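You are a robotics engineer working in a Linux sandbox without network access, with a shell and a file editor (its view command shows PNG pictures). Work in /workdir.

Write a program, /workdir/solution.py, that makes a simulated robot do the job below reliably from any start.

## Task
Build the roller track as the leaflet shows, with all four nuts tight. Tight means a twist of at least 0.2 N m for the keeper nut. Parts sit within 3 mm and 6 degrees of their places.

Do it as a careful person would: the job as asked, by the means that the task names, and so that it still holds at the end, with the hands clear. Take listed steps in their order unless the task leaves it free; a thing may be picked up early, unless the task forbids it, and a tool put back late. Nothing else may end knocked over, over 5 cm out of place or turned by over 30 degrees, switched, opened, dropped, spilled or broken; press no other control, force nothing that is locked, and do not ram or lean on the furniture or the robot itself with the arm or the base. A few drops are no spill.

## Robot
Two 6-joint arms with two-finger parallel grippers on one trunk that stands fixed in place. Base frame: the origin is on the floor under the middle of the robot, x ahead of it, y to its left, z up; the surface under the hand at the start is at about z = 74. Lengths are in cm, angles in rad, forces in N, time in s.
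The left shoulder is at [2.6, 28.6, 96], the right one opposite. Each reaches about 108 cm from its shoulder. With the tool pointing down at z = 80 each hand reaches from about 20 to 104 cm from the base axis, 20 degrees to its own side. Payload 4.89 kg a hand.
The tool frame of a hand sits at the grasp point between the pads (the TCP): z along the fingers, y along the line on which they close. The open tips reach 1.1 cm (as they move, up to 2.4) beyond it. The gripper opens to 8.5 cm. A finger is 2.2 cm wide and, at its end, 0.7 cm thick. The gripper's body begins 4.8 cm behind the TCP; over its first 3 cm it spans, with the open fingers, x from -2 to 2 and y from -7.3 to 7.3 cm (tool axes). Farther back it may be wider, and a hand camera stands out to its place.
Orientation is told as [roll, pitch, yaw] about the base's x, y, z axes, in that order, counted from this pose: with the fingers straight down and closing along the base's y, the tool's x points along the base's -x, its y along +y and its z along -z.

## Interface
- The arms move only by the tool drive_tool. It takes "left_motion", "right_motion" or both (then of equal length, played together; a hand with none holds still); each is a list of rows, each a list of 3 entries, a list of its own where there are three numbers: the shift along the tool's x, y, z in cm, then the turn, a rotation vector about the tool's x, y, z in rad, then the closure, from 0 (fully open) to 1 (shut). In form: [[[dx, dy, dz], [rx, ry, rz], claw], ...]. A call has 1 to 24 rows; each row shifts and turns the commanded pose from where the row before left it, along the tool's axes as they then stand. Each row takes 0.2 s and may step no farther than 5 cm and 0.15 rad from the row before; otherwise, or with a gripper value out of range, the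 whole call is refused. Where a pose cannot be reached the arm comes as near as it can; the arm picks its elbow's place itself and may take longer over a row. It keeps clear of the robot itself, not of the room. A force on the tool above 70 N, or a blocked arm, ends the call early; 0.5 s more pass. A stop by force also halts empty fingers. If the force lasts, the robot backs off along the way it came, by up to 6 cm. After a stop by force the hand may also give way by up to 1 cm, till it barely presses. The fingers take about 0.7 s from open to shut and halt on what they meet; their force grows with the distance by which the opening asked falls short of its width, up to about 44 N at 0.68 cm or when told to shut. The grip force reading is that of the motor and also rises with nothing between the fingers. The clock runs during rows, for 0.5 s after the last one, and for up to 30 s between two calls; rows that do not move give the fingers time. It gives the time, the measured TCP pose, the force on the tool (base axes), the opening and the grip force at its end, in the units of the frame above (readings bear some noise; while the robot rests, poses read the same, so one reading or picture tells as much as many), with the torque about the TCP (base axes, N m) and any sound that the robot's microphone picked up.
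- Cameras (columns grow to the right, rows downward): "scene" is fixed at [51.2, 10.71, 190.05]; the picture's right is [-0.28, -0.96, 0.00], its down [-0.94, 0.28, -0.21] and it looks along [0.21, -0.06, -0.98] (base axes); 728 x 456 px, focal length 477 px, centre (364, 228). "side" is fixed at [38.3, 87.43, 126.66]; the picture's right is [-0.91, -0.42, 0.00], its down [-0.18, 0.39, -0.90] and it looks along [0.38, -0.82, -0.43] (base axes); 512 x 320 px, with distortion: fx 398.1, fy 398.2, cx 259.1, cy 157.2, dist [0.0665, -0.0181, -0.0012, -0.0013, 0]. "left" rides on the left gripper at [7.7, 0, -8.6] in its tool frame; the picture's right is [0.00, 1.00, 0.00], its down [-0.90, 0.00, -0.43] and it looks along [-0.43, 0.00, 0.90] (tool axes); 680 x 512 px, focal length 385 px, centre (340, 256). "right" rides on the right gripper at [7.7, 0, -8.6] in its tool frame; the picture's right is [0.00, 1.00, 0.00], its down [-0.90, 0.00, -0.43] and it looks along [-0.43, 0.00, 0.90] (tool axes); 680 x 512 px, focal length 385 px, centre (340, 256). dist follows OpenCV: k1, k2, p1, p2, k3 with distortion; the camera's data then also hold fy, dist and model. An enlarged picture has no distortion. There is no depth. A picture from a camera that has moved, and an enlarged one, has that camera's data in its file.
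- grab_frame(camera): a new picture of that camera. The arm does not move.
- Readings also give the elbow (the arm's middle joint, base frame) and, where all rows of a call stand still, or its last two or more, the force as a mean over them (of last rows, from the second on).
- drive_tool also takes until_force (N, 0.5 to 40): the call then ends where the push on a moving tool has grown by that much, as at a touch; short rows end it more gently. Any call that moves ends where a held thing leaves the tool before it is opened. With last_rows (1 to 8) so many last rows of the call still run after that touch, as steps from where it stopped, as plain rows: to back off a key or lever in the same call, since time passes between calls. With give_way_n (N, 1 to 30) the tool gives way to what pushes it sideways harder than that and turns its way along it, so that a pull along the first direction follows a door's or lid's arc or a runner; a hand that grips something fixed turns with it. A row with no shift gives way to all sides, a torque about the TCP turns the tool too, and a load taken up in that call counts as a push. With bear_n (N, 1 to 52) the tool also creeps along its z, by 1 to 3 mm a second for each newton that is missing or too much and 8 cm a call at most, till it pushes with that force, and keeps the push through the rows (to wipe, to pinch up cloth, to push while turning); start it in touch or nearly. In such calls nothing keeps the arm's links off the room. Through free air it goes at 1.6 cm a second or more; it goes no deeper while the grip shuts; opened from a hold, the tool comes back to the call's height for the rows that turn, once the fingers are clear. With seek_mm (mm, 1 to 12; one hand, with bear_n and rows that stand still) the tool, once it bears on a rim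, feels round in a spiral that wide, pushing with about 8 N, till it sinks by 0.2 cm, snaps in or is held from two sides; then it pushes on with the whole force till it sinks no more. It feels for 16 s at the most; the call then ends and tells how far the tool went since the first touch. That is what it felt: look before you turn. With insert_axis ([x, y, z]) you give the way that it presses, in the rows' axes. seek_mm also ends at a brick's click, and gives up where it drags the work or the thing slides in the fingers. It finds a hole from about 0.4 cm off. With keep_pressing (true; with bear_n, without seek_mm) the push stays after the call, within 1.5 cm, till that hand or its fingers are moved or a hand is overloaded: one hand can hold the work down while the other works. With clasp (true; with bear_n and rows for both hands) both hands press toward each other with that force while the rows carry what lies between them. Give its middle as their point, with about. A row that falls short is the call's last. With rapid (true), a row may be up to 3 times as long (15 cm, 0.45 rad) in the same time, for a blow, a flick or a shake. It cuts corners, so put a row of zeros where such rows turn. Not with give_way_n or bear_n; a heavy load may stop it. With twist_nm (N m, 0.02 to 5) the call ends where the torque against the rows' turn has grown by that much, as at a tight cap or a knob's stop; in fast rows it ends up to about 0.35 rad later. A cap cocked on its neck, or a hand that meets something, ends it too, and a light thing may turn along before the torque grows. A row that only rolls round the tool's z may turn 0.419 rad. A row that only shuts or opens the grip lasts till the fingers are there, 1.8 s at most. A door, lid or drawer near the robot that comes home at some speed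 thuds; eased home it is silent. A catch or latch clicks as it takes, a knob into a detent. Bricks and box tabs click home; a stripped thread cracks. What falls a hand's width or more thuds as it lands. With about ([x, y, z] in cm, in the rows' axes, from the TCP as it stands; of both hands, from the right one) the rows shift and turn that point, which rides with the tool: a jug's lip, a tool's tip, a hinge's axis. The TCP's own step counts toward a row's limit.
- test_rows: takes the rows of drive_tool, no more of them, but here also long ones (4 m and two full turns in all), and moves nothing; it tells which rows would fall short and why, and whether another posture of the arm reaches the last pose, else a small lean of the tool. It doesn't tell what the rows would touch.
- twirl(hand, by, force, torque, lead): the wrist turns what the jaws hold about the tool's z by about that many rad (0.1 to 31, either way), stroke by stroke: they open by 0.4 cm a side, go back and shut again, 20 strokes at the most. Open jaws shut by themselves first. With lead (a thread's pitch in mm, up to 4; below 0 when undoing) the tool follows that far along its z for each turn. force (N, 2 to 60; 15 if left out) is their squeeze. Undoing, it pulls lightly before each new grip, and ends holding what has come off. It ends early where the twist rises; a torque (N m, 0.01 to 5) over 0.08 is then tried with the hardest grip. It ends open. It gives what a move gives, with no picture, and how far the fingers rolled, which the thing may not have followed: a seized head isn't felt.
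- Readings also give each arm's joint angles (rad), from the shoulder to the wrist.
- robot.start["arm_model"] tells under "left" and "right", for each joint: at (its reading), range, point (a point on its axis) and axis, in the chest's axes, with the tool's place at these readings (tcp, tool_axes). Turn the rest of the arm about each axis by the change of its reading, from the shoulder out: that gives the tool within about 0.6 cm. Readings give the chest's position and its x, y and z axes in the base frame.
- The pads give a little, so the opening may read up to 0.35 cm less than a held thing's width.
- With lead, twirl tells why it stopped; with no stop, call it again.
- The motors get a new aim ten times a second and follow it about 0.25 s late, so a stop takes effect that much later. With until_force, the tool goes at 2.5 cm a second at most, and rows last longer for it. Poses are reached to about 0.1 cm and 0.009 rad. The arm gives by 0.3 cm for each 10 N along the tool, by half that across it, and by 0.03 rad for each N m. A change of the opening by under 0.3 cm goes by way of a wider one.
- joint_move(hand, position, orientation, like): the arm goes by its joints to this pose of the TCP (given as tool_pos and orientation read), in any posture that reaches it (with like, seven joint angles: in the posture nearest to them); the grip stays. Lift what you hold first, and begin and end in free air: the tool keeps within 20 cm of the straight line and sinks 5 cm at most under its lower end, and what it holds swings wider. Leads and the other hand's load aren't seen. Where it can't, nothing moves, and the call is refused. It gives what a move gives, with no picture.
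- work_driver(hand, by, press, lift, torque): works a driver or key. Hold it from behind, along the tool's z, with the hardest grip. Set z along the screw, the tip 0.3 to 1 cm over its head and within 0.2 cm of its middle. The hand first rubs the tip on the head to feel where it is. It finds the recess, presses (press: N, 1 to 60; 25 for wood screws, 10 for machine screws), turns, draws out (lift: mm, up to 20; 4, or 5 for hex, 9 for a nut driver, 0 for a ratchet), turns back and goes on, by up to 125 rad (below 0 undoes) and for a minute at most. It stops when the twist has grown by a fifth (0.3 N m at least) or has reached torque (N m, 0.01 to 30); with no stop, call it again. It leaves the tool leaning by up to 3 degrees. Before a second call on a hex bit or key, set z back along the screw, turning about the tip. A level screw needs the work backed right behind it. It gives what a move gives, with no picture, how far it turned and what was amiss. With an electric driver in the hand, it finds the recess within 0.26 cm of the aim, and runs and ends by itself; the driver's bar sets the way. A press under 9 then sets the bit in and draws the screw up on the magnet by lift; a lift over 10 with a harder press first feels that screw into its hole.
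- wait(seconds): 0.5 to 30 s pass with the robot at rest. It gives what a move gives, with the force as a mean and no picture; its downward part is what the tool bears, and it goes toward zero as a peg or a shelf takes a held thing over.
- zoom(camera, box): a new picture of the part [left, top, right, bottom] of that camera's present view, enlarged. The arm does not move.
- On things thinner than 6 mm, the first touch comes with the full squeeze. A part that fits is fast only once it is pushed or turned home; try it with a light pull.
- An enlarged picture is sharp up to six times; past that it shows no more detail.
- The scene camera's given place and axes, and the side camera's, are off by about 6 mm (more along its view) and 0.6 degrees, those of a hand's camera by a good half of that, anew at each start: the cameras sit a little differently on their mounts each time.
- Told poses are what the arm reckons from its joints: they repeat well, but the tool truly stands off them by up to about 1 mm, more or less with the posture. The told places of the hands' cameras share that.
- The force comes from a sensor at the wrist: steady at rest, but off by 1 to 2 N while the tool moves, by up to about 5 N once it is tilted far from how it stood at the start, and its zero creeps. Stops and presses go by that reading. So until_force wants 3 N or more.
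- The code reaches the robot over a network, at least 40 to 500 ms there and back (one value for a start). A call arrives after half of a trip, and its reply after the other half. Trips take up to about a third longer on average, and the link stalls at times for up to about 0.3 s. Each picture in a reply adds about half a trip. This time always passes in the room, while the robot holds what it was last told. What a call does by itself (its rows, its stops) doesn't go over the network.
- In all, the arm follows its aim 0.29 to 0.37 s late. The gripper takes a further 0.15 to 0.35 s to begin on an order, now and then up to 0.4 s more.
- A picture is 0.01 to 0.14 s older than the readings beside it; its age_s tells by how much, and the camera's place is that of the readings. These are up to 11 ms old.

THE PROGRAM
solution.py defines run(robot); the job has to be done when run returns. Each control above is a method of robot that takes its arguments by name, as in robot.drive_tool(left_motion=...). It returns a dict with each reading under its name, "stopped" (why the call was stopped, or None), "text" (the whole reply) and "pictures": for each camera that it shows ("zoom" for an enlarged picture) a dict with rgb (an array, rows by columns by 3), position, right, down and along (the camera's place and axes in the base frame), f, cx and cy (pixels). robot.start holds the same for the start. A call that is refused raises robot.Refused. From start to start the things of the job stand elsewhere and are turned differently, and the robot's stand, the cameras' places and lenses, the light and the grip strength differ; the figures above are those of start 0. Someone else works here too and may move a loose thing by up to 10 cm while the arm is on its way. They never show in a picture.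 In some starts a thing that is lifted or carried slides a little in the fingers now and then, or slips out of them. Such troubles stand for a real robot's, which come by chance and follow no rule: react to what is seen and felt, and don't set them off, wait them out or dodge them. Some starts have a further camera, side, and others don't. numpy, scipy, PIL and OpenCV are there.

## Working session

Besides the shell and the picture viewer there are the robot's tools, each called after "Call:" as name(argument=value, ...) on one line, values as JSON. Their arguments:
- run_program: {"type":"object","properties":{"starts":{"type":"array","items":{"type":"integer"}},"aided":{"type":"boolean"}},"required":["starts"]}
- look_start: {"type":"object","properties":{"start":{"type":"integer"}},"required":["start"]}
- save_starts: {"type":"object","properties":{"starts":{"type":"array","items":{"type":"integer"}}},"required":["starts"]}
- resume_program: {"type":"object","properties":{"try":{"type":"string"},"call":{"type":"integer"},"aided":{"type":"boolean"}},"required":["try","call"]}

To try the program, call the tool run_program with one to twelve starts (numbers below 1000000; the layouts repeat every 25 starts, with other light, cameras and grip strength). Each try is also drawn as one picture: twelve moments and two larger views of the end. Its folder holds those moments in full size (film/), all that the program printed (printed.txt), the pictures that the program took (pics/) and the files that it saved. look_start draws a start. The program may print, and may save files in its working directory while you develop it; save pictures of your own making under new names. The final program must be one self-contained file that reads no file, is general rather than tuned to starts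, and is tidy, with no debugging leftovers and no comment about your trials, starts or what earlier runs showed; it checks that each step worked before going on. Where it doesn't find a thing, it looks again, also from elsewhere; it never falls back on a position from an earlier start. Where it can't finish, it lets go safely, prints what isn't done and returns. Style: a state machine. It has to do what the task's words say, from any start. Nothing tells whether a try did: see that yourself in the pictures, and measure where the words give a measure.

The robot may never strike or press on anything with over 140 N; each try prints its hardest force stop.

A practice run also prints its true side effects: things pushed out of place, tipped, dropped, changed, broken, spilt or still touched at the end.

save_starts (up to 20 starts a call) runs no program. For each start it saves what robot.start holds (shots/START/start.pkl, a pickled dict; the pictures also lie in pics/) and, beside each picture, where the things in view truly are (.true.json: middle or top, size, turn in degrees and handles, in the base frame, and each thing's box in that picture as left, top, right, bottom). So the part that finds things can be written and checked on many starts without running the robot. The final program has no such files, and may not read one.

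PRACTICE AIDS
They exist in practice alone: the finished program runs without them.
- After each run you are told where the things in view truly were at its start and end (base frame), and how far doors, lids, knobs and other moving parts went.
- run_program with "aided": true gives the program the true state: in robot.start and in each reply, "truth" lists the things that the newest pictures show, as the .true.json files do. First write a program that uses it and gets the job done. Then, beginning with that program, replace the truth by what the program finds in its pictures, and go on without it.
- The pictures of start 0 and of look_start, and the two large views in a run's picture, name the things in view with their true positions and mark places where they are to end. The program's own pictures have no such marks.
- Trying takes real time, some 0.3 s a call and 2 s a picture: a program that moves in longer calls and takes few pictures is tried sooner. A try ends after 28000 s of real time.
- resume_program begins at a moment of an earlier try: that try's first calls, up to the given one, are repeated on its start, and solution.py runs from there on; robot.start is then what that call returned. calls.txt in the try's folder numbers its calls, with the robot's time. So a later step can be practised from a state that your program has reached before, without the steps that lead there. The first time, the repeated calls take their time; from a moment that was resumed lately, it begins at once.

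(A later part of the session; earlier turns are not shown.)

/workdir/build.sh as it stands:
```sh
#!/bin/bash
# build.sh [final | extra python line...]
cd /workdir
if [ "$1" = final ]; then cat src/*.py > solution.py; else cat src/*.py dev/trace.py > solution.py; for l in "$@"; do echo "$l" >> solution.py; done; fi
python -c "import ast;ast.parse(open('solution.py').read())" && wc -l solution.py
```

```bash
cd /workdir/dev; export OPENBLAS_NUM_THREADS=1; (timeout 500 python drop2.py 200 320 > /tmp/d2a.txt 2>&1 &) ; timeout 500 python dry.py 0 1 2 3 4 5 6 7 8 9 10 11 12 13 14 15 16 17 18 19 > /tmp/d2b.txt 2>&1; cat /tmp/d2b.txt | cut -c1-200; sleep 100; cat /tmp/d2a.txt
```

```text
0 bar>Noner c8.3 t23/23 r1 | 3s
1 nut>Noner c7.1 t15/15 r2 | 3s
2 bar>Noner c3.5 t0/0 r2 | nut>2r c3.7 t5/5 r3 | nut>Noner c5.8 t15/15 r3 | nut>Noner c6.0 t15/15 r2 | 2s
3 bar>Noner c2.6 t0/0 r3 | nut>Noner c6.3 t15/15 r2 | nut>Noner c5.8 t15/15 r3 | 2s
4 bar>Noner c2.7 t0/0 r3 | nut>2r c3.7 t5/5 r3 | nut>Noner c5.7 t15/15 r3 | 1s
5 nut>Noner c6.6 t15/15 r2 | 2s
6 nut>Noner c6.2 t8/8 r3 | 1s
7 nut>Noner c6.3 t15/15 r3 | 4s
8 2s
9 nut>Noner c6.0 t15/15 r3 | 2s
10 nut>Noner c6.0 t15/15 r2 | 2s
11 rol>Nonel c2.7 t0/0 r1 | nut>Noner c5.9 t15/15 r3 | nut>Noner c6.4 t15/15 r2 | 5s
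12 rol>Nonel c2.7 t0/0 r2 | nut>Noner c6.3 t15/15 r2 | nut>Noner c5.8 t15/15 r3 | 5s
13 nut>Noner c7.2 t23/23 r3 | 2s
14 nut>1r c3.6 t5/5 r3 | nut>0r c3.5 t5/5 r3 | nut>2r c4.0 t8/8 r3 | nut>Noner c9.4 t23/23 r3 | nut>3l c4.5 t8/8 r3 | 2s
15 bar>Nonel c2.8 t0/0 r3 | nut>Noner c6.8 t23/23 r3 | nut>Noner c5.7 t15/15 r3 | 2s
16 nut>Noner c4.7 t0/0 r3 | 3s
17 blo>1r c5.5 t23/23 r1 | nut>3l c4.6 t8/8 r3 | nut>0r c4.0 t8/8 r3 | 4s
18 rol>Nonel c4.6 t0/18 r2 | nut>0r c3.9 t8/8 r3 | 5s
19 nut>Noner c7.2 t8/8 r3 | nut>3l c4.5 t8/8 r3 | 2s
[0, 0, 0, 0, 0, 0, 0, 0, 0, 0, 0, 0, 0, 0, 0, 0, 0, 0, 0, 0, 0, 0, 0, 0, 0, 0, 0, 0, 0, 0, 0, 0, 0, 0, 0, 0, 0, 0, 0, 0, 0, 0, 0, 0, 0, 0, 0, 0, 0, 0, 0, 0, 0, 0, 0, 0, 0, 0, 0, 0, 0, 0, 0, 0, 0, 0, 0
MB 149
216 [12.1  2.2  2.3] up [ 0.81 -0.08  0.58] y [-0.1  1.  -0.1] rol>Noner c1.7 t0/0 r2 | NO PLAN keeper bar [0] [array([12.,  2.,  2.])] | 16s 32s
235 [-5.8 14.8  8.1] up [-0.43 -0.37  0.82] y [-0.9 -0.3 -0.4] bar>Noner c5.3 t35/0 r3 NOROUTE0 | 1s 1s
237 [ -0.5 -12.1   5.6] up [-0.57  0.3   0.76] y [-0.7  0.6  0.3] bar>DRAG[ 0. -5.]r c7.2 t0/0 r0 NOROUTE2 | bar>1r c9.8 t39/38 r3 | 1s 2s
257 [-6.  21.7  7.1] up [ 0.82 -0.37  0.43] y [-0.4  0.9 -0.4] bar>Nonel c7.7 t30/33 r3 NOROUTE0 | 2s 3s
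failed 4 of 120
```

```bash
cd /workdir; grep '^\*' runs/019_start20/trace.txt | head -30; for s in 217 21 216; do echo == $s; grep '^\*' runs/018_start$s/trace.txt | grep ':' ; done
```

```text
* 755 keeper bar set down on the table
* 789 keeper bar in place
* 1005 keeper nut in place
* 1262 keeper nut in place
* 1504 keeper nut in place
* 1531 keeper nut set down on the table
* 1743 keeper nut in place
* 1768 guide roller in place
* 1794 guide roller in place
* 1856 length stop in place
== 217
* 609 keeper nut: it didn't get tight
* 702 keeper nut: it slipped out of the fingers
== 21
* 169 bearing block: the fingers missed it
== 216
* 888 keeper nut: the fingers missed it
```

```bash
cd /workdir; for x in "21 missed" "216 missed" "217 tight"; do set -- $x; echo == $1; n=$(grep -n "^\*.*$2" runs/018_start$1/trace.txt | head -1 | cut -d: -f1); sed -n "$((n-14)),$((n+22))p" runs/018_start$1/trace.txt | cut -c1-230; done
```

```text
== 21
  #60 drive_tool r rows 3 claw 0.62 {} t=156.5 pos [69.51, -9.12, 79.43] F [-0.1, 0.7, 0.0] M [-0.09, 0.01, -0.03] op 3.18  
  #61 drive_tool r rows 6 claw 0.62 {} t=158.6 pos [69.46, -9.12, 86.33] F [0.3, 0.4, -0.1] M [-0.03, 0.04, 0.0] op 3.18  
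  #62 grab_frame {'camera': 'right'}
    recognise keeper nut True [70.01, -8.98, 74.73] moved [0.074, 0.004] merit 0.95
* 159 keeper nut set down on the table
[62] choose
[62] approach bearing block [82.1, -22.7, 75.1] -> 4 right cost 3.2 w 2.6 room 3 tilt 15/15 hold [0.7, -0.0, 2.6]
  #63 drive_tool r rows 7 claw 0.47 {} t=162.8 pos [81.46, -22.5, 86.13] F [-0.1, 0.7, 0.2] M [-0.06, -0.01, -0.01] op 4.51  
  #64 grab_frame {'camera': 'right'}
    recognise bearing block True [82.16, -22.72, 75.08] moved [0.069, 0.003] merit 0.95
[64] grip
  #65 drive_tool r rows 6 claw 0.47 {'until_force': 5.0} t=167.3 pos [81.52, -22.46, 77.69] F [0.0, 0.1, 0.5] M [0.02, 0.02, 0.0] op 4.51  
    home_in [-0.011, -0.016, -0.019] -> [-0.011, -0.016, -0.019] [0.0001, 0.0001, -0.0027]
  #66 drive_tool r rows 1 claw 1.0 {} t=168.9 pos [81.51, -22.46, 77.67] F [0.1, 0.5, 0.5] M [-0.04, 0.02, 0.0] op 0.0  
* 169 bearing block: the fingers missed it
  #67 drive_tool r rows 1 claw 0.62 {} t=170.4 pos [81.51, -22.46, 77.67] F [0.2, 0.6, 0.2] M [-0.05, 0.03, -0.01] op 3.18  
  #68 drive_tool r rows 3 claw 0.62 {} t=171.9 pos [81.52, -22.45, 80.17] F [-0.5, 0.8, 0.4] M [-0.11, -0.06, -0.06] op 3.18  
  #69 drive_tool r rows 6 claw 0.62 {} t=173.8 pos [81.5, -22.48, 86.37] F [-0.2, 1.1, -0.1] M [-0.15, -0.03, -0.04] op 3.18  
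[69] search
  #70 drive_tool r rows 17 claw 0.0 {} t=178.1 pos [81.95, -24.87, 95.3] F [-0.2, -0.2, 0.0] M [0.06, -0.02, -0.01] op 8.47  
  #71 grab_frame {'camera': 'right'}
  #72 drive_tool r rows 14 claw 0.0 {} t=182.0 pos [76.9, -22.56, 94.64] F [-0.1, 0.2, -0.6] M [-0.01, -0.03, -0.02] op 8.47  
  #73 grab_frame {'camera': 'right'}
  #74 drive_tool r rows 14 claw 0.0 {} t=185.9 pos [82.34, -20.62, 95.3] F [0.0, 0.1, 0.7] M [-0.02, -0.02, 0.0] op 8.47  
  #75 grab_frame {'camera': 'right'}
    recognise length stop True [76.28, -36.86, 77.7] moved [0.076, 0.016] merit 0.91
    recognise bearing block True [79.97, -31.09, 75.09] moved [8.654, 0.047] merit 0.81
    recognise bearing block True [89.67, -25.02, 75.11] moved [0.054, 0.003] merit 0.85
    recognise bearing block True [92.1, -35.99, 75.08] moved [0.034, 0.003] merit 0.87
    recognise bearing block True [65.54, -13.94, 75.08] moved [0.057, 0.008] merit 0.88
    recognise bearing block True [74.19, -28.82, 75.1] moved [0.039, 0.01] merit 0.79
    recognise keeper nut True [81.57, -42.87, 74.72] moved [0.016, 0.0] merit 0.94
    recognise keeper nut True [67.76, -34.03, 74.73] moved [0.049, 0.0] merit 0.92
    recognise keeper nut True [70.08, -9.01, 74.74] moved [0.073, 0.0] merit 0.97
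[75] choose
[75] approach bearing block [74.2, -28.8, 75.1] -> 4 right cost 3.2 w 2.6 room 3 tilt 15/15 hold [0.7, -0.0, 2.6]
  #76 drive_tool r rows 8 claw 0.47 {} t=192.2 pos [73.66, -28.3, 85.11] F [0.5, 1.0, 0.3] M [-0.11, 0.06, -0.02] op 4.48  
== 216
  #296 drive_tool r rows 3 claw 0.56 {} t=876.2 pos [91.43, -11.97, 85.16] F [0.2, 0.4, -1.3] M [0.02, 0.02, -0.05] op 3.72  
  #297 drive_tool r rows 4 claw 0.56 {} t=877.8 pos [91.42, -11.96, 86.07] F [0.2, 0.0, -1.1] M [0.04, 0.0, -0.04] op 3.72  
  #298 grab_frame {'camera': 'right'}
    seat keeper nut 2 0.95 [-0.0, 0.02, -0.02]
* 878 keeper nut in place
[298] choose
[298] approach keeper nut [84.8, -44.3, 74.7] -> 0 right cost 2.3 w 2.6 room 3 tilt 0/0 hold [-0.0, 0.0, 1.94]
  #299 drive_tool r rows 9 claw 0.47 {} t=881.3 pos [84.88, -44.29, 85.98] F [0.5, 0.3, -0.5] M [-0.01, 0.04, -0.05] op 4.51  
  #300 grab_frame {'camera': 'right'}
    recognise keeper nut True [84.83, -44.31, 74.72] moved [0.023, 0.0] merit 0.91
[300] grip
  #301 drive_tool r rows 6 claw 0.47 {'until_force': 5.0} t=885.9 pos [84.85, -44.3, 76.65] F [0.4, 0.8, -0.3] M [-0.08, 0.05, -0.01] op 4.51  
    home_in [-0.017, -0.01, 0.003] -> [-0.017, -0.01, 0.003] [0.0054, 0.0006, 0.0027]
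  #302 drive_tool r rows 1 claw 1.0 {} t=887.5 pos [84.84, -44.31, 76.64] F [0.2, 0.3, -0.1] M [0.0, 0.02, -0.01] op 0.0  
* 888 keeper nut: the fingers missed it
  #303 drive_tool r rows 1 claw 0.62 {} t=888.9 pos [84.84, -44.31, 76.64] F [0.5, 0.1, -0.3] M [0.04, 0.06, -0.01] op 3.19  
  #304 drive_tool r rows 3 claw 0.62 {} t=890.2 pos [84.83, -44.3, 79.15] F [0.1, 0.3, -0.8] M [0.0, 0.0, -0.04] op 3.19  
  #305 drive_tool r rows 6 claw 0.62 {} t=892.2 pos [84.84, -44.32, 86.1] F [0.3, 0.2, -1.3] M [0.0, 0.04, -0.04] op 3.19  
[305] search
  #306 drive_tool r rows 14 claw 0.0 {} t=895.9 pos [85.33, -42.92, 95.65] F [1.0, 0.7, -1.1] M [-0.08, 0.17, -0.06] op 8.52  
  #307 grab_frame {'camera': 'right'}
  #308 drive_tool r rows 14 claw 0.0 {} t=899.6 pos [79.42, -43.05, 94.77] F [-0.3, -0.3, -0.5] M [0.08, -0.07, -0.04] op 8.52  
  #309 grab_frame {'camera': 'right'}
  #310 drive_tool r rows 12 claw 0.0 {} t=903.0 pos [84.68, -41.98, 95.52] F [-0.1, 0.0, -0.5] M [0.0, -0.02, -0.05] op 8.52  
  #311 grab_frame {'camera': 'right'}
    recognise keeper nut True [76.26, -42.5, 74.69] moved [8.766, 0.0] merit 0.9
    recognise keeper nut True [90.01, -47.02, 74.7] moved [0.083, 0.0] merit 0.91
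[311] choose
[311] approach keeper nut [76.3, -42.5, 74.7] -> 0 right cost 2.3 w 2.6 room 3 tilt 0/0 hold [0.0, 0.0, 1.94]
  #312 drive_tool r rows 12 claw 0.47 {} t=908.2 pos [76.28, -42.55, 84.84] F [0.1, -0.1, -0.5] M [0.06, 0.01, -0.05] op 4.51  
  #313 grab_frame {'camera': 'right'}
    recognise keeper nut True [76.25, -42.5, 74.71] moved [0.023, 0.0] merit 0.89
[313] grip
  #314 drive_tool r rows 6 claw 0.47 {'until_force': 5.0} t=912.5 pos [76.2, -42.48, 76.67] F [0.2, 0.2, -0.7] M [-0.02, 0.02, -0.03] op 4.51  
    home_in [0.047, -0.021, -0.019] -> [0.047, -0.021, -0.019] [-0.0056, -0.0016, 0.0006]
  #315 drive_tool r rows 1 claw 1.0 {} t=914.5 pos [76.2, -42.48, 76.66] F [-0.1, 0.4, -0.6] M [0.0, -0.02, -0.02] op 2.4  
[315] carry
== 217
  #239 grab_frame {'camera': 'left'}
    held keeper nut 0.76 shift [-0.043, 0.008, 0.065] turn [0.001, 0.01, -0.001]
  #240 drive_tool l rows 2 claw 1.0 {'until_force': 5.0} t=447.2 pos [91.17, 2.17, 84.05] F [0.9, -0.5, -0.1] M [0.07, 0.14, -0.01] op 2.56  
  #241 grab_frame {'camera': 'left'}
    held keeper nut 0.85 shift [-0.035, 0.001, 0.042] turn [0.002, 0.002, -0.003]
    home_in [-0.041, 0.022, 0.076] -> [-0.041, 0.022, 0.076] [-0.0003, -0.0066, 0.0002]
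[241] insert
  #242 drive_tool l rows 6 claw 1.0 {'until_force': 5.0} t=449.0 pos [91.18, 2.19, 83.54] F [0.3, -0.6, 0.5] M [0.12, 0.01, 0.01] op 2.56 stopped in row 4 (left hand): the force on the tool changed by as much as was asked; the com
  #243 drive_tool l rows 1 claw 1.0 {} t=450.8 pos [91.18, 2.2, 83.54] F [4.9, -1.8, -0.1] M [0.1, 0.06, 0.02] op 2.56  
    inserted, left 0.76
[243] tighten
  #244 twirl l rows 0 claw  {'hand': 'left', 'by': 25, 'torque': 0.35, 'lead': 1.25} t=516.8 pos [91.38, 2.05, 83.54] F [0.4, -0.4, 0.9] M [0.08, 0.07, 0.0] op 3.83  {'fingers rolled': 17.802, 'strokes': 7}
  #245 twirl l rows 0 claw  {'hand': 'left', 'by': 25, 'torque': 0.35, 'lead': 1.25} t=582.8 pos [91.26, 2.01, 83.56] F [0.8, -0.9, 0.6] M [0.14, 0.11, 0.0] op 3.73  {'fingers rolled': 15.708, 'strokes': 6}
  #246 twirl l rows 0 claw  {'hand': 'left', 'by': 25, 'torque': 0.35, 'lead': 1.25} t=609.4 pos [90.96, 2.22, 83.98] F [0.3, -1.0, 1.4] M [0.17, 0.1, 0.01] op 0.0 the grip shut on nothing {'fingers rolled': 1.414, 'strokes': 2}
* 609 keeper nut: it didn't get tight
  #247 drive_tool l rows 1 claw 0.62 {} t=610.9 pos [90.97, 2.22, 83.97] F [0.4, -1.0, 0.9] M [0.15, 0.06, 0.0] op 3.2  
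  #248 drive_tool l rows 3 claw 0.62 {} t=612.2 pos [90.76, 2.2, 86.49] F [0.3, -0.5, 0.6] M [0.08, 0.06, 0.0] op 3.2  
  #249 drive_tool l rows 2 claw 0.62 {} t=613.3 pos [90.77, 2.21, 86.51] F [0.4, -0.8, 0.6] M [0.12, 0.06, -0.01] op 3.2  
[249] search
  #250 drive_tool l rows 13 claw 0.0 {} t=616.7 pos [89.68, 1.15, 95.53] F [0.3, -1.5, 0.1] M [0.22, 0.03, 0.03] op 8.48  
  #251 grab_frame {'camera': 'left'}
  #252 drive_tool l rows 24 claw 0.0 {} t=622.4 pos [86.13, 2.29, 94.9] F [0.2, -1.0, 0.3] M [0.15, 0.03, 0.01] op 8.48  
  #253 drive_tool l rows 1 claw 0.0 {} t=623.3 pos [86.12, 2.28, 94.88] F [0.1, -0.7, 0.1] M [0.11, 0.02, 0.01] op 8.48  
  #254 grab_frame {'camera': 'left'}
  #255 drive_tool l rows 12 claw 0.0 {} t=626.6 pos [90.31, 7.08, 94.92] F [0.3, -1.3, 0.8] M [0.2, 0.04, -0.01] op 8.48  
  #256 grab_frame {'camera': 'left'}
    seat keeper nut 1 0.09 [0.02, -0.06, 0.01]
    seat keeper nut 2 0.11 [0.02, 0.03, -0.02]
    seat keeper nut 3 0.77 [-0.02, 0.01, -0.07]
    recognise guide roller True [97.2, 10.78, 75.92] moved [0.015, 0.0] merit 0.88
    recognise guide roller True [76.25, 16.75, 75.92] moved [0.085, 0.0] merit 0.87
[256] choose
[256] inspect
  #257 drive_tool l rows 21 claw 0.0 {} t=632.3 pos [34.94, 66.26, 110.03] F [0.6, -1.0, 0.1] M [0.16, 0.1, -0.02] op 8.48  
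  #258 drive_tool r rows 15 claw 0.0 {} t=636.1 pos [86.52, -17.6, 92.65] F [0.8, -0.1, 0.3] M [0.02, 0.09, -0.01] op 8.51  
  #259 grab_frame {'camera': 'right'}
  #260 drive_tool r rows 15 claw 0.0 {} t=640.1 pos [43.5, -48.71, 109.97] F [0.7, -0.2, 0.3] M [0.04, 0.1, 0.01] op 8.51  
```

```bash
cd /workdir; grep -h -B1 "twirl" runs/018_start217/trace.txt | cut -c1-330 | grep -v "^--" | head -40; echo; grep -c "twirl" runs/018*/trace.txt; grep -h "twirl.*nothing" runs/01[1-9]*/trace.txt | cut -c1-220
```

```text
[243] tighten
  #244 twirl l rows 0 claw  {'hand': 'left', 'by': 25, 'torque': 0.35, 'lead': 1.25} t=516.8 pos [91.38, 2.05, 83.54] F [0.4, -0.4, 0.9] M [0.08, 0.07, 0.0] op 3.83  {'fingers rolled': 17.802, 'strokes': 7}
  #245 twirl l rows 0 claw  {'hand': 'left', 'by': 25, 'torque': 0.35, 'lead': 1.25} t=582.8 pos [91.26, 2.01, 83.56] F [0.8, -0.9, 0.6] M [0.14, 0.11, 0.0] op 3.73  {'fingers rolled': 15.708, 'strokes': 6}
  #246 twirl l rows 0 claw  {'hand': 'left', 'by': 25, 'torque': 0.35, 'lead': 1.25} t=609.4 pos [90.96, 2.22, 83.98] F [0.3, -1.0, 1.4] M [0.17, 0.1, 0.01] op 0.0 the grip shut on nothing {'fingers rolled': 1.414, 'strokes': 2}
[269] tighten
  #270 twirl l rows 0 claw  {'hand': 'left', 'by': 25, 'torque': 0.35, 'lead': 1.25} t=680.1 pos [91.14, 2.15, 82.8] F [-0.6, -1.0, 0.2] M [0.14, -0.07, 0.01] op 3.64 the twist at the wrist rose to the torque asked for {'fingers rolled': 2.478, 'strokes': 4}
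[304] tighten
  #305 twirl r rows 0 claw  {'hand': 'right', 'by': 25, 'torque': 0.35, 'lead': 1.25} t=810.4 pos [91.24, -22.06, 83.05] F [0.1, -0.1, 1.1] M [0.02, 0.02, 0.0] op 3.8  {'fingers rolled': 17.453, 'strokes': 7}
  #306 twirl r rows 0 claw  {'hand': 'right', 'by': 25, 'torque': 0.35, 'lead': 1.25} t=874.8 pos [91.3, -22.04, 82.74] F [0.6, -0.1, 0.8] M [0.01, 0.07, 0.01] op 3.6  {'fingers rolled': 15.708, 'strokes': 6}
  #307 twirl r rows 0 claw  {'hand': 'right', 'by': 25, 'torque': 0.35, 'lead': 1.25} t=911.4 pos [91.34, -22.05, 82.72] F [0.4, 0.5, 0.5] M [-0.07, 0.06, 0.01] op 3.6 the twist at the wrist rose to the torque asked for {'fingers rolled': 4.66, 'strokes': 4}
[323] tighten
  #324 twirl r rows 0 claw  {'hand': 'right', 'by': 25, 'torque': 0.35, 'lead': 1.25} t=1000.5 pos [78.58, 1.93, 82.96] F [0.1, 0.2, -0.3] M [-0.03, 0.01, 0.02] op 3.73  {'fingers rolled': 17.104, 'strokes': 6}
  #325 twirl r rows 0 claw  {'hand': 'right', 'by': 25, 'torque': 0.35, 'lead': 1.25} t=1064.6 pos [78.48, 1.96, 82.69] F [0.8, -0.1, 0.0] M [0.02, 0.13, 0.01] op 3.6  {'fingers rolled': 15.708, 'strokes': 6}
  #326 twirl r rows 0 claw  {'hand': 'right', 'by': 25, 'torque': 0.35, 'lead': 1.25} t=1102.2 pos [78.64, 1.89, 82.62] F [0.0, -0.2, 0.4] M [0.03, 0.01, 0.02] op 3.73 the twist at the wrist rose to the torque asked for {'fingers rolled': 5.55, 'strokes': 4}
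[357] tighten
  #358 twirl r rows 0 claw  {'hand': 'right', 'by': 25, 'torque': 0.35, 'lead': 1.25} t=1221.6 pos [78.51, -22.04, 83.07] F [-0.6, 0.7, 0.3] M [-0.11, -0.09, 0.02] op 3.73  {'fingers rolled': 19.024, 'strokes': 7}
  #359 twirl r rows 0 claw  {'hand': 'right', 'by': 25, 'torque': 0.35, 'lead': 1.25} t=1284.3 pos [78.55, -22.06, 82.92] F [-0.4, -0.2, 0.3] M [0.0, -0.06, 0.02] op 3.73  {'fingers rolled': 15.708, 'strokes': 6}
  #360 twirl r rows 0 claw  {'hand': 'right', 'by': 25, 'torque': 0.35, 'lead': 1.25} t=1318.9 pos [78.58, -22.02, 82.87] F [-0.1, -0.1, 0.5] M [-0.01, -0.02, 0.02] op 3.73 the twist at the wrist rose to the torque asked for {'fingers rolled': 3.159, 'strokes': 4}

runs/018_start20/trace.txt:0
runs/018_start206/trace.txt:12
runs/018_start208/trace.txt:12
runs/018_start21/trace.txt:12
runs/018_start215/trace.txt:12
runs/018_start216/trace.txt:12
runs/018_start217/trace.txt:13
runs/018_start22/trace.txt:12
runs/018_start23/trace.txt:12
runs/018_start24/trace.txt:13
  #369 twirl r rows 0 claw  {'hand': 'right', 'by': 25, 'torque': 0.35, 'lead': 1.25} t=1172.7 pos [63.7, -66.61, 84.29] F [0.4, 0.3, -0.2] M [-0.03, 0.11, 0.0] op 0.0 the grip shut on nothing {'fingers rolled': 2.269, '
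  #492 twirl r rows 0 claw  {'hand': 'right', 'by': 25, 'torque': 0.35, 'lead': 1.25} t=1223.7 pos [78.62, 12.05, 83.59] F [0.4, -0.8, 1.5] M [0.08, 0.03, 0.01] op 1.68 the grip shut on nothing {'fingers rolled': 6.109, 
  #744 twirl l rows 0 claw  {'hand': 'left', 'by': 25, 'torque': 0.35, 'lead': 1.25} t=1638.3 pos [91.26, 2.43, 83.96] F [-0.5, 0.8, 1.0] M [-0.1, -0.05, -0.03] op 0.0 the grip shut on nothing {'fingers rolled': 2.286, '
  #947 twirl l rows 0 claw  {'hand': 'left', 'by': 25, 'torque': 0.35, 'lead': 1.25} t=2840.5 pos [91.08, 2.2, 84.01] F [-0.2, 0.2, -0.5] M [0.02, 0.0, 0.0] op 0.0 the grip shut on nothing {'fingers rolled': 2.286, 'stro
  #246 twirl l rows 0 claw  {'hand': 'left', 'by': 25, 'torque': 0.35, 'lead': 1.25} t=609.4 pos [90.96, 2.22, 83.98] F [0.3, -1.0, 1.4] M [0.17, 0.1, 0.01] op 0.0 the grip shut on nothing {'fingers rolled': 1.414, 'stro
```

```bash
cd /workdir; ./build.sh; rm -rf /tmp/src_020; cp -r src /tmp/src_020; df -h /workdir | tail -1; du -sh runs
```

```text
2410 solution.py
/dev/vda        252G  8.0G   74G  10% /
6.5G	runs
```

Call:
run_program(starts=[220,221,222,223,224,225,226,227,228,229])

```text
start 220: the program ran to its end; ended at 1513 s after 470 calls; force stops 0; side effects: none; picture: runs/020_start220/film.png
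truly, at the start (base frame, cm): bearing block middle [71.3, -13.4, 75.1], turned -50.0 degrees; bearing block middle [80.1, -27.0, 75.1], turned -50.0 degrees; bearing block middle [88.1, -30.0, 75.1], turned 6.0 degrees; bearing block middle [95.9, -13.5, 75.1], turned -41.0 degrees; bearing block middle [65.3, -32.0, 75.1], turned -16.0 degrees; bearing block middle [92.8, -48.7, 75.1], turned 108.0 degrees; track roller middle [63.3, 13.2, 75.9], turned 178.0 degrees; track roller middle [97.6, 13.8, 75.9], turned 23.0 degrees; track roller middle [71.9, 36.0, 75.9], turned -81.0 degrees; keeper bar middle [66.5, -2.0, 74.5], turned -90.0 degrees; guide roller middle [98.2, 42.8, 76.0], turned 111.0 degrees; keeper bar middle [74.0, 3.9, 74.5], turned -91.0 degrees; guide roller middle [70.1, 22.0, 76.0], turned 123.0 degrees; length stop middle [83.8, -49.7, 77.7], turned 175.0 degrees; keeper nut middle [90.6, -21.8, 74.8], turned -112.0 degrees; keeper nut middle [101.5, -34.1, 74.8], turned 77.0 degrees
truly, at the end (base frame, cm): bearing block middle [91.4, 0.0, 77.9], turned -90.0 degrees; bearing block middle [91.4, 7.5, 77.9], turned -91.0 degrees; bearing block middle [78.6, 7.5, 77.9], turned 90.0 degrees; bearing block middle [78.6, 0.0, 77.9], turned 90.0 degrees; bearing block middle [78.6, -7.5, 77.9], turned -89.0 degrees; bearing block middle [91.4, -7.5, 77.9], turned 90.0 degrees; track roller middle [85.0, -7.5, 78.4], turned 90.0 degrees; track roller middle [85.0, 0.0, 78.4], turned 90.0 degrees; track roller middle [85.0, 7.5, 78.4], turned -90.0 degrees; keeper bar middle [91.4, 0.1, 79.5], turned -90.0 degrees; guide roller middle [81.6, 16.5, 80.0], turned 142.0 degrees; keeper bar middle [78.6, 0.0, 79.5], turned -90.0 degrees;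 guide roller middle [88.4, 16.5, 80.0], turned 115.0 degrees; length stop middle [85.0, -16.2, 78.7], turned -90.0 degrees; keeper nut middle [91.4, -12.0, 80.7], turned 100.0 degrees; keeper nut middle [91.4, 12.0, 80.7], turned 132.0 degrees
221 bearing block: the fingers missed it | slips 2
clock 1513.3 calls 470 placed 18

start 221: the program ran to its end; ended at 1534 s after 440 calls; force stops 0; side effects: none; picture: runs/020_start221/film.png
truly, at the start (base frame, cm): bearing block middle [65.5, -13.9, 75.1], turned 23.0 degrees; bearing block middle [89.6, -25.0, 75.1], turned 98.0 degrees; bearing block middle [74.1, -28.8, 75.1], turned -137.0 degrees; bearing block middle [82.1, -22.7, 75.1], turned -111.0 degrees; bearing block middle [79.9, -50.4, 75.1], turned 63.0 degrees; bearing block middle [92.1, -36.0, 75.1], turned 47.0 degrees; track roller middle [80.0, 25.5, 76.4], turned 92.0 degrees; track roller middle [70.1, 42.7, 75.9], turned 29.0 degrees; track roller middle [91.0, 49.4, 75.9], turned -51.0 degrees; keeper bar middle [63.7, 9.0, 74.5], turned 94.0 degrees; guide roller middle [105.4, 16.9, 76.0], turned 178.0 degrees; keeper bar middle [74.0, -6.5, 74.5], turned -92.0 degrees; guide roller middle [67.2, 30.4, 76.0], turned -174.0 degrees; length stop middle [76.2, -36.8, 77.7], turned 99.0 degrees; keeper nut middle [81.5, -42.9, 74.8], turned -66.0 degrees; keeper nut middle [95.3, -6.7, 74.8], turned -109.0 degrees
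truly, at the end (base frame, cm): bearing block middle [91.4, 7.5, 77.9], turned 90.0 degrees; bearing block middle [78.6, -7.5, 77.9], turned -91.0 degrees; bearing block middle [78.6, 7.5, 77.9], turned -90.0 degrees; bearing block middle [91.4, 0.0, 77.9], turned -90.0 degrees; bearing block middle [78.6, 0.0, 77.9], turned 90.0 degrees; bearing block middle [91.4, -7.5, 77.9], turned 90.0 degrees; track roller middle [85.0, 7.5, 78.4], turned 90.0 degrees; track roller middle [85.1, 0.0, 78.4], turned 90.0 degrees; track roller middle [85.1, -7.5, 78.4], turned -90.0 degrees; keeper bar middle [91.3, 0.1, 79.5], turned 90.0 degrees; guide roller middle [81.6, 16.5, 80.0], turned 133.0 degrees; keeper bar middle [78.5, -0.1, 79.5], turned 90.0 degrees; guide roller middle [88.4, 16.5, 80.0], turned 171.0 degrees; length stop middle [85.0, -16.2, 78.7], turned 90.0 degrees; keeper nut middle [91.4, -12.0, 80.7], turned -125.0 degrees; keeper nut middle [91.4, 12.0, 80.7], turned -52.0 degrees
1150 keeper nut: the fingers missed it; 1393 guide roller: something is in the fingers' way; 1415 guide roller: something is in the fingers' way; 1436 guide roller: something is in the fingers' way | slips 0
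clock 1533.6 calls 440 placed 18

start 222: the program ran to its end; ended at 1452 s after 438 calls; force stops 0; side effects: none; picture: runs/020_start222/film.png
truly, at the start (base frame, cm): bearing block middle [102.2, -24.0, 75.1], turned 159.0 degrees; bearing block middle [103.8, -30.0, 75.1], turned 158.0 degrees; bearing block middle [63.0, -26.4, 75.1], turned 134.0 degrees; bearing block middle [79.8, -44.7, 75.1], turned -102.0 degrees; bearing block middle [75.3, -26.5, 75.1], turned -103.0 degrees; bearing block middle [98.2, -10.0, 75.1], turned -24.0 degrees; track roller middle [94.4, 20.7, 75.9], turned -98.0 degrees; track roller middle [101.3, 39.5, 75.9], turned 172.0 degrees; track roller middle [69.6, 39.8, 75.9], turned -84.0 degrees; keeper bar middle [65.5, -0.6, 74.5], turned 98.0 degrees; guide roller middle [75.5, 23.8, 76.0], turned 32.0 degrees; keeper bar middle [72.6, -6.6, 74.5], turned -91.0 degrees; guide roller middle [68.6, 32.0, 76.0], turned 166.0 degrees; length stop middle [86.2, -30.0, 77.7], turned 17.0 degrees; keeper nut middle [66.6, -21.7, 74.8], turned -157.0 degrees; keeper nut middle [69.6, -32.9, 74.8], turned 56.0 degrees
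truly, at the end (base frame, cm): bearing block middle [78.6, 7.5, 77.9], turned -90.0 degrees; bearing block middle [78.6, 0.0, 77.9], turned -90.0 degrees; bearing block middle [91.4, 7.5, 77.9], turned -90.0 degrees; bearing block middle [91.4, -7.5, 77.9], turned -90.0 degrees; bearing block middle [91.4, 0.0, 77.9], turned -90.0 degrees; bearing block middle [78.6, -7.5, 77.9], turned 90.0 degrees; track roller middle [84.9, -7.5, 78.4], turned -90.0 degrees; track roller middle [85.1, 7.6, 78.4], turned 90.0 degrees; track roller middle [85.0, 0.0, 78.4], turned -90.0 degrees; keeper bar middle [78.6, 0.0, 79.5], turned 90.0 degrees; guide roller middle [88.4, 16.5, 80.0], turned 17.0 degrees; keeper bar middle [91.4, 0.1, 79.5], turned 90.0 degrees; guide roller middle [81.6, 16.5, 80.0], turned 151.0 degrees; length stop middle [85.0, -16.2, 78.7], turned -90.0 degrees; keeper nut middle [91.4, 12.0, 80.7], turned -95.0 degrees; keeper nut middle [91.4, -12.0, 80.7], turned -18.0 degrees
 | slips 2
clock 1452.5 calls 438 placed 18

start 223: the program ran to its end; ended at 1369 s after 366 calls; force stops 0; side effects: none; picture: runs/020_start223/film.png
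truly, at the start (base frame, cm): bearing block middle [67.8, -40.9, 75.1], turned -171.0 degrees; bearing block middle [74.1, -44.5, 75.1], turned 162.0 degrees; bearing block middle [102.8, -31.8, 75.1], turned 53.0 degrees; bearing block middle [96.4, -14.0, 75.1], turned -73.0 degrees; bearing block middle [77.1, -29.2, 75.1], turned -111.0 degrees; bearing block middle [83.2, -59.5, 75.1], turned 86.0 degrees; track roller middle [70.2, 33.5, 75.9], turned -163.0 degrees; track roller middle [103.6, 27.2, 75.9], turned -71.0 degrees; track roller middle [84.5, 35.3, 76.6], turned 80.0 degrees; keeper bar middle [63.5, -3.2, 74.5], turned -92.0 degrees; guide roller middle [75.4, 44.2, 76.0], turned 14.0 degrees; keeper bar middle [71.1, -1.3, 74.5], turned -88.0 degrees; guide roller middle [77.1, 18.4, 76.0], turned 155.0 degrees; length stop middle [94.3, -36.4, 77.7], turned -63.0 degrees; keeper nut middle [67.1, -22.9, 74.8], turned -159.0 degrees; keeper nut middle [75.9, -52.4, 74.8], turned -135.0 degrees
truly, at the end (base frame, cm): bearing block middle [91.4, -12.5, 77.9], turned -90.0 degrees; bearing block middle [78.6, 2.5, 77.9], turned 90.0 degrees; bearing block middle [78.6, -12.5, 77.9], turned 90.0 degrees; bearing block middle [91.4, 2.5, 77.9], turned -90.0 degrees; bearing block middle [91.4, -5.0, 77.9], turned -90.0 degrees; bearing block middle [78.6, -5.0, 77.9], turned -90.0 degrees; track roller middle [85.1, -5.0, 78.4], turned -90.0 degrees; track roller middle [85.0, 2.5, 78.4], turned -90.0 degrees; track roller middle [85.0, -12.5, 78.4], turned 90.0 degrees; keeper bar middle [78.5, -5.0, 79.5], turned -90.0 degrees; guide roller middle [81.6, 11.5, 80.0], turned -17.0 degrees; keeper bar middle [91.4, -5.0, 79.5], turned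 -90.0 degrees; guide roller middle [88.4, 11.5, 80.0], turned 155.0 degrees; length stop middle [85.0, -21.2, 78.7], turned -90.0 degrees; keeper nut middle [91.4, 7.0, 80.7], turned 173.0 degrees; keeper nut middle [91.4, -17.0, 80.7], turned 175.0 degrees
141 bearing block: the fingers missed it | slips 0
clock 1368.6 calls 366 placed 18

start 224: the program ran to its end; ended at 1546 s after 408 calls; force stops 0; side effects: none; picture: runs/020_start224/film.png
truly, at the start (base frame, cm): bearing block middle [73.0, -41.9, 75.1], turned 69.0 degrees; bearing block middle [70.5, -37.9, 75.1], turned -171.0 degrees; bearing block middle [110.8, -28.1, 75.1], turned -103.0 degrees; bearing block middle [72.4, -50.5, 75.1], turned 127.0 degrees; bearing block middle [78.4, -28.5, 75.1], turned 167.0 degrees; bearing block middle [88.6, -37.7, 75.1], turned 173.0 degrees; track roller middle [99.5, 23.9, 75.9], turned 42.0 degrees; track roller middle [77.1, 53.0, 75.9], turned -72.0 degrees; track roller middle [68.2, 22.8, 75.9], turned 25.0 degrees; keeper bar middle [75.5, 0.3, 74.5], turned 91.0 degrees; guide roller middle [76.9, 26.0, 76.0], turned -142.0 degrees; keeper bar middle [70.5, 2.0, 74.5], turned -91.0 degrees; guide roller middle [76.3, 36.1, 76.0], turned -16.0 degrees; length stop middle [88.3, -49.7, 77.7], turned -61.0 degrees; keeper nut middle [76.7, -23.3, 74.8], turned 170.0 degrees; keeper nut middle [99.9, -9.1, 74.8], turned -101.0 degrees
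truly, at the end (base frame, cm): bearing block middle [91.4, 0.0, 77.9], turned 89.0 degrees; bearing block middle [78.6, 7.5, 77.9], turned -90.0 degrees; bearing block middle [78.6, 0.0, 77.9], turned -90.0 degrees; bearing block middle [78.6, -7.5, 77.9], turned 90.0 degrees; bearing block middle [91.4, 7.5, 77.9], turned 90.0 degrees; bearing block middle [91.4, -7.5, 77.9], turned -90.0 degrees; track roller middle [85.0, 0.0, 78.4], turned 90.0 degrees; track roller middle [85.1, -7.6, 78.4], turned -90.0 degrees; track roller middle [85.2, 7.5, 78.4], turned 90.0 degrees; keeper bar middle [78.6, 0.0, 79.5], turned -90.0 degrees; guide roller middle [88.4, 16.5, 80.0], turned -156.0 degrees; keeper bar middle [91.3, 0.1, 79.5], turned -90.0 degrees; guide roller middle [81.6, 16.5, 80.0], turned -31.0 degrees; length stop middle [85.0, -16.2, 78.7], turned -90.0 degrees; keeper nut middle [78.6, 12.0, 80.7], turned 95.0 degrees; keeper nut middle [78.6, -12.0, 80.7], turned -98.0 degrees
207 bearing block: the fingers missed it | slips 0
clock 1546.3 calls 408 placed 18

start 225: the program ran to its end; ended at 1464 s after 415 calls; force stops 0; side effects: none; picture: runs/020_start225/film.png
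truly, at the start (base frame, cm): bearing block middle [83.3, -38.3, 75.1], turned -164.0 degrees; bearing block middle [69.1, -29.4, 75.1], turned -44.0 degrees; bearing block middle [89.8, -23.5, 75.1], turned -9.0 degrees; bearing block middle [70.7, -38.3, 75.1], turned -17.0 degrees; bearing block middle [77.9, -46.4, 75.1], turned 50.0 degrees; bearing block middle [89.2, -36.6, 75.1], turned 63.0 degrees; track roller middle [73.1, 14.2, 75.9], turned 168.0 degrees; track roller middle [86.5, 32.9, 76.7], turned -90.0 degrees; track roller middle [84.5, 44.6, 75.9], turned -107.0 degrees; keeper bar middle [66.7, -7.4, 74.5], turned -62.0 degrees; guide roller middle [70.6, 26.2, 76.0], turned 70.0 degrees; keeper bar middle [97.4, -8.0, 74.5], turned -99.0 degrees; guide roller middle [62.6, 13.7, 76.0], turned 169.0 degrees; length stop middle [75.6, -29.2, 77.7], turned -175.0 degrees; keeper nut middle [80.3, -28.7, 74.8], turned -48.0 degrees; keeper nut middle [84.4, -23.2, 74.8], turned 75.0 degrees
truly, at the end (base frame, cm): bearing block middle [91.4, -7.5, 77.9], turned -91.0 degrees; bearing block middle [91.4, 0.0, 77.9], turned -90.0 degrees; bearing block middle [91.4, 7.5, 77.9], turned -90.0 degrees; bearing block middle [78.6, 7.5, 77.9], turned -90.0 degrees; bearing block middle [78.6, 0.0, 77.9], turned 90.0 degrees; bearing block middle [78.6, -7.5, 77.9], turned -90.0 degrees; track roller middle [85.0, -7.5, 78.4], turned 90.0 degrees; track roller middle [85.0, -0.1, 78.4], turned -90.0 degrees; track roller middle [85.1, 7.5, 78.4], turned -90.0 degrees; keeper bar middle [91.4, 0.1, 79.5], turned 90.0 degrees; guide roller middle [88.4, 16.5, 80.0], turned 55.0 degrees; keeper bar middle [78.6, 0.0, 79.5], turned -90.0 degrees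; guide roller middle [81.6, 16.5, 80.0], turned 169.0 degrees; length stop middle [85.0, -16.2, 78.7], turned -90.0 degrees; keeper nut middle [91.4, -12.0, 80.7], turned -118.0 degrees; keeper nut middle [78.6, 12.0, 80.7], turned 7.0 degrees
261 bearing block: the fingers missed it | slips 1
clock 1464.4 calls 415 placed 18

start 226: the program ran to its end; ended at 1475 s after 404 calls; force stops 0; side effects: none; picture: runs/020_start226/film.png
truly, at the start (base frame, cm): bearing block middle [84.1, -39.8, 75.1], turned 131.0 degrees; bearing block middle [100.6, -17.0, 75.1], turned -163.0 degrees; bearing block middle [80.1, -32.2, 75.1], turned -114.0 degrees; bearing block middle [65.1, -29.3, 75.1], turned -23.0 degrees; bearing block middle [77.3, -54.7, 75.1], turned -83.0 degrees; bearing block middle [93.4, -39.4, 75.1], turned 16.0 degrees; track roller middle [82.9, 24.3, 76.7], turned -74.0 degrees; track roller middle [98.9, 8.4, 75.9], turned -12.0 degrees; track roller middle [72.7, 19.1, 75.9], turned -79.0 degrees; keeper bar middle [62.8, -10.7, 74.5], turned -90.0 degrees; guide roller middle [67.6, 21.7, 76.0], turned 122.0 degrees; keeper bar middle [69.6, -3.6, 74.5], turned -97.0 degrees; guide roller middle [82.7, 46.1, 76.0], turned -148.0 degrees; length stop middle [74.7, -34.6, 77.7], turned -179.0 degrees; keeper nut middle [73.3, -41.7, 74.8], turned -2.0 degrees; keeper nut middle [68.4, -45.1, 74.8], turned 126.0 degrees
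truly, at the end (base frame, cm): bearing block middle [91.4, -5.0, 77.9], turned 90.0 degrees; bearing block middle [78.6, -5.0, 77.9], turned -90.0 degrees; bearing block middle [91.4, -12.5, 77.9], turned -90.0 degrees; bearing block middle [91.4, 2.5, 77.9], turned 90.0 degrees; bearing block middle [78.6, 2.5, 77.9], turned -91.0 degrees; bearing block middle [78.6, -12.5, 77.9], turned 90.0 degrees; track roller middle [84.9, -12.5, 78.4], turned -90.0 degrees; track roller middle [84.9, -5.0, 78.4], turned 90.0 degrees; track roller middle [85.1, 2.5, 78.4], turned -90.0 degrees; keeper bar middle [91.4, -4.9, 79.5], turned -90.0 degrees; guide roller middle [88.4, 11.5, 80.0], turned 107.0 degrees; keeper bar middle [78.6, -5.0, 79.5], turned -90.0 degrees; guide roller middle [81.6, 11.5, 80.0], turned -178.0 degrees; length stop middle [85.0, -21.2, 78.7], turned -90.0 degrees; keeper nut middle [91.4, -17.0, 80.7], turned 163.0 degrees; keeper nut middle [78.6, 7.0, 80.7], turned 68.0 degrees
215 bearing block: the fingers missed it | slips 1
clock 1474.4 calls 404 placed 18

start 227: the program ran to its end; ended at 1464 s after 402 calls; force stops 0; side effects: none; picture: runs/020_start227/film.png
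truly, at the start (base frame, cm): bearing block middle [69.4, -45.3, 75.1], turned 145.0 degrees; bearing block middle [88.2, -37.3, 75.1], turned 82.0 degrees; bearing block middle [87.0, -27.5, 75.1], turned 73.0 degrees; bearing block middle [79.2, -47.7, 75.1], turned 75.0 degrees; bearing block middle [107.5, -26.3, 75.1], turned 35.0 degrees; bearing block middle [69.8, -28.6, 75.1], turned -84.0 degrees; track roller middle [69.8, 26.1, 75.9], turned -74.0 degrees; track roller middle [86.5, 32.9, 76.7], turned -90.0 degrees; track roller middle [87.5, 44.8, 76.1], turned 94.0 degrees; keeper bar middle [66.8, 3.5, 74.5], turned -88.0 degrees; guide roller middle [61.7, -4.4, 76.0], turned 89.0 degrees; keeper bar middle [73.9, 6.7, 74.5], turned 90.0 degrees; guide roller middle [95.2, 23.2, 76.0], turned 121.0 degrees; length stop middle [100.5, -8.6, 77.7], turned 7.0 degrees; keeper nut middle [99.8, -34.4, 74.8], turned 118.0 degrees; keeper nut middle [100.9, -23.4, 74.8], turned 9.0 degrees
truly, at the end (base frame, cm): bearing block middle [78.6, 0.0, 77.9], turned 90.0 degrees; bearing block middle [91.4, -7.5, 77.9], turned 89.0 degrees; bearing block middle [91.4, 0.0, 77.9], turned 90.0 degrees; bearing block middle [78.6, 7.5, 77.9], turned 90.0 degrees; bearing block middle [78.6, -7.5, 77.9], turned 90.0 degrees; bearing block middle [91.4, 7.5, 77.9], turned -90.0 degrees; track roller middle [85.0, -7.6, 78.4], turned -90.0 degrees; track roller middle [85.0, 0.0, 78.4], turned -90.0 degrees; track roller middle [85.0, 7.6, 78.4], turned 90.0 degrees; keeper bar middle [78.6, 0.0, 79.5], turned -90.0 degrees; guide roller middle [88.4, 16.5, 80.0], turned 104.0 degrees; keeper bar middle [91.5, 0.1, 79.5], turned 90.0 degrees; guide roller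 middle [81.6, 16.5, 80.0], turned 106.0 degrees; length stop middle [85.0, -16.2, 78.7], turned 90.0 degrees; keeper nut middle [91.4, -12.0, 80.7], turned 38.0 degrees; keeper nut middle [78.6, -12.0, 80.7], turned 9.0 degrees
190 bearing block: the fingers missed it | slips 0
clock 1464.0 calls 402 placed 18

start 228: the program ran to its end; ended at 1464 s after 370 calls; force stops 0; side effects: none; picture: runs/020_start228/film.png
truly, at the start (base frame, cm): bearing block middle [97.2, -21.6, 75.1], turned 149.0 degrees; bearing block middle [80.0, -26.0, 75.1], turned 112.0 degrees; bearing block middle [72.8, -37.8, 75.1], turned 1.0 degrees; bearing block middle [69.0, -14.1, 75.1], turned -95.0 degrees; bearing block middle [76.0, -42.3, 75.1], turned -160.0 degrees; bearing block middle [74.1, -25.5, 75.1], turned -115.0 degrees; track roller middle [95.0, 24.2, 75.9], turned -51.0 degrees; track roller middle [78.1, 32.9, 76.3], turned -88.0 degrees; track roller middle [70.5, 49.1, 75.9], turned -162.0 degrees; keeper bar middle [65.5, 0.0, 74.5], turned -90.0 degrees; guide roller middle [65.6, 25.5, 76.0], turned -142.0 degrees; keeper bar middle [73.0, -0.6, 74.5], turned -92.0 degrees; guide roller middle [75.2, 23.8, 76.0], turned 179.0 degrees; length stop middle [83.7, -50.2, 77.7], turned 90.0 degrees; keeper nut middle [91.1, -34.4, 74.8], turned 71.0 degrees; keeper nut middle [85.3, -44.3, 74.8], turned 44.0 degrees
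truly, at the end (base frame, cm): bearing block middle [78.6, 0.0, 77.9], turned 90.0 degrees; bearing block middle [91.4, -7.5, 77.9], turned 90.0 degrees; bearing block middle [78.6, 7.5, 77.9], turned 90.0 degrees; bearing block middle [91.4, 0.0, 77.9], turned -90.0 degrees; bearing block middle [78.6, -7.5, 77.9], turned -90.0 degrees; bearing block middle [91.4, 7.5, 77.9], turned -90.0 degrees; track roller middle [84.9, -7.4, 78.4], turned -90.0 degrees; track roller middle [85.0, 7.6, 78.4], turned -90.0 degrees; track roller middle [85.1, 0.0, 78.4], turned 90.0 degrees; keeper bar middle [91.4, 0.1, 79.5], turned -90.0 degrees; guide roller middle [81.6, 16.5, 80.0], turned -156.0 degrees; keeper bar middle [78.6, 0.0, 79.5], turned -90.0 degrees; guide roller middle [88.4, 16.5, 80.0], turned 164.0 degrees; length stop middle [85.0, -16.2, 78.7], turned -90.0 degrees; keeper nut middle [91.4, -12.0, 80.7], turned -9.0 degrees; keeper nut middle [78.6, -12.0, 80.7], turned 40.0 degrees
 | slips 0
clock 1463.8 calls 370 placed 18

start 229: the program ran to its end; ended at 1594 s after 437 calls; force stops 0; side effects: none; picture: runs/020_start229/film.png
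truly, at the start (base frame, cm): bearing block middle [38.1, -62.6, 75.1], turned 23.0 degrees; bearing block middle [52.6, -83.6, 75.1], turned 28.0 degrees; bearing block middle [46.7, -79.1, 75.1], turned 26.0 degrees; bearing block middle [31.6, -82.4, 75.1], turned -15.0 degrees; bearing block middle [41.1, -67.9, 75.1], turned -34.0 degrees; bearing block middle [33.7, -74.6, 75.1], turned -92.0 degrees; track roller middle [93.9, -42.9, 75.9], turned 50.0 degrees; track roller middle [102.0, -33.5, 75.9], turned -68.0 degrees; track roller middle [84.5, -16.8, 75.9], turned -87.0 degrees; keeper bar middle [50.9, -43.4, 74.5], turned -132.0 degrees; guide roller middle [66.1, -29.4, 76.0], turned 99.0 degrees; keeper bar middle [57.5, -45.4, 74.5], turned -137.0 degrees; guide roller middle [70.8, -24.0, 76.0], turned -147.0 degrees; length stop middle [46.2, -65.1, 77.7], turned -100.0 degrees; keeper nut middle [38.8, -55.2, 74.8], turned -180.0 degrees; keeper nut middle [30.8, -70.4, 74.8], turned -154.0 degrees
truly, at the end (base frame, cm): bearing block middle [57.4, -53.7, 77.9], turned 45.0 degrees; bearing block middle [62.6, -48.5, 77.9], turned 45.0 degrees; bearing block middle [71.7, -57.5, 77.9], turned -135.0 degrees; bearing block middle [66.4, -62.8, 77.9], turned 45.0 degrees; bearing block middle [77.0, -52.2, 77.9], turned 46.0 degrees; bearing block middle [68.0, -43.2, 77.9], turned -135.0 degrees; track roller middle [61.9, -58.4, 78.4], turned 45.0 degrees; track roller middle [72.5, -47.6, 78.4], turned -135.0 degrees; track roller middle [67.2, -53.1, 78.4], turned -135.0 degrees; keeper bar middle [71.7, -57.5, 79.5], turned -135.0 degrees; guide roller middle [81.3, -43.8, 80.0], turned 84.0 degrees; keeper bar middle [62.7,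 -48.4, 79.5], turned -135.0 degrees; guide roller middle [76.4, -38.9, 80.0], turned -162.0 degrees; length stop middle [55.8, -64.5, 78.7], turned -134.0 degrees; keeper nut middle [54.2, -57.0, 80.7], turned -115.0 degrees; keeper nut middle [80.2, -49.0, 80.7], turned -168.0 degrees
 | slips 3
clock 1594.2 calls 437 placed 18
```

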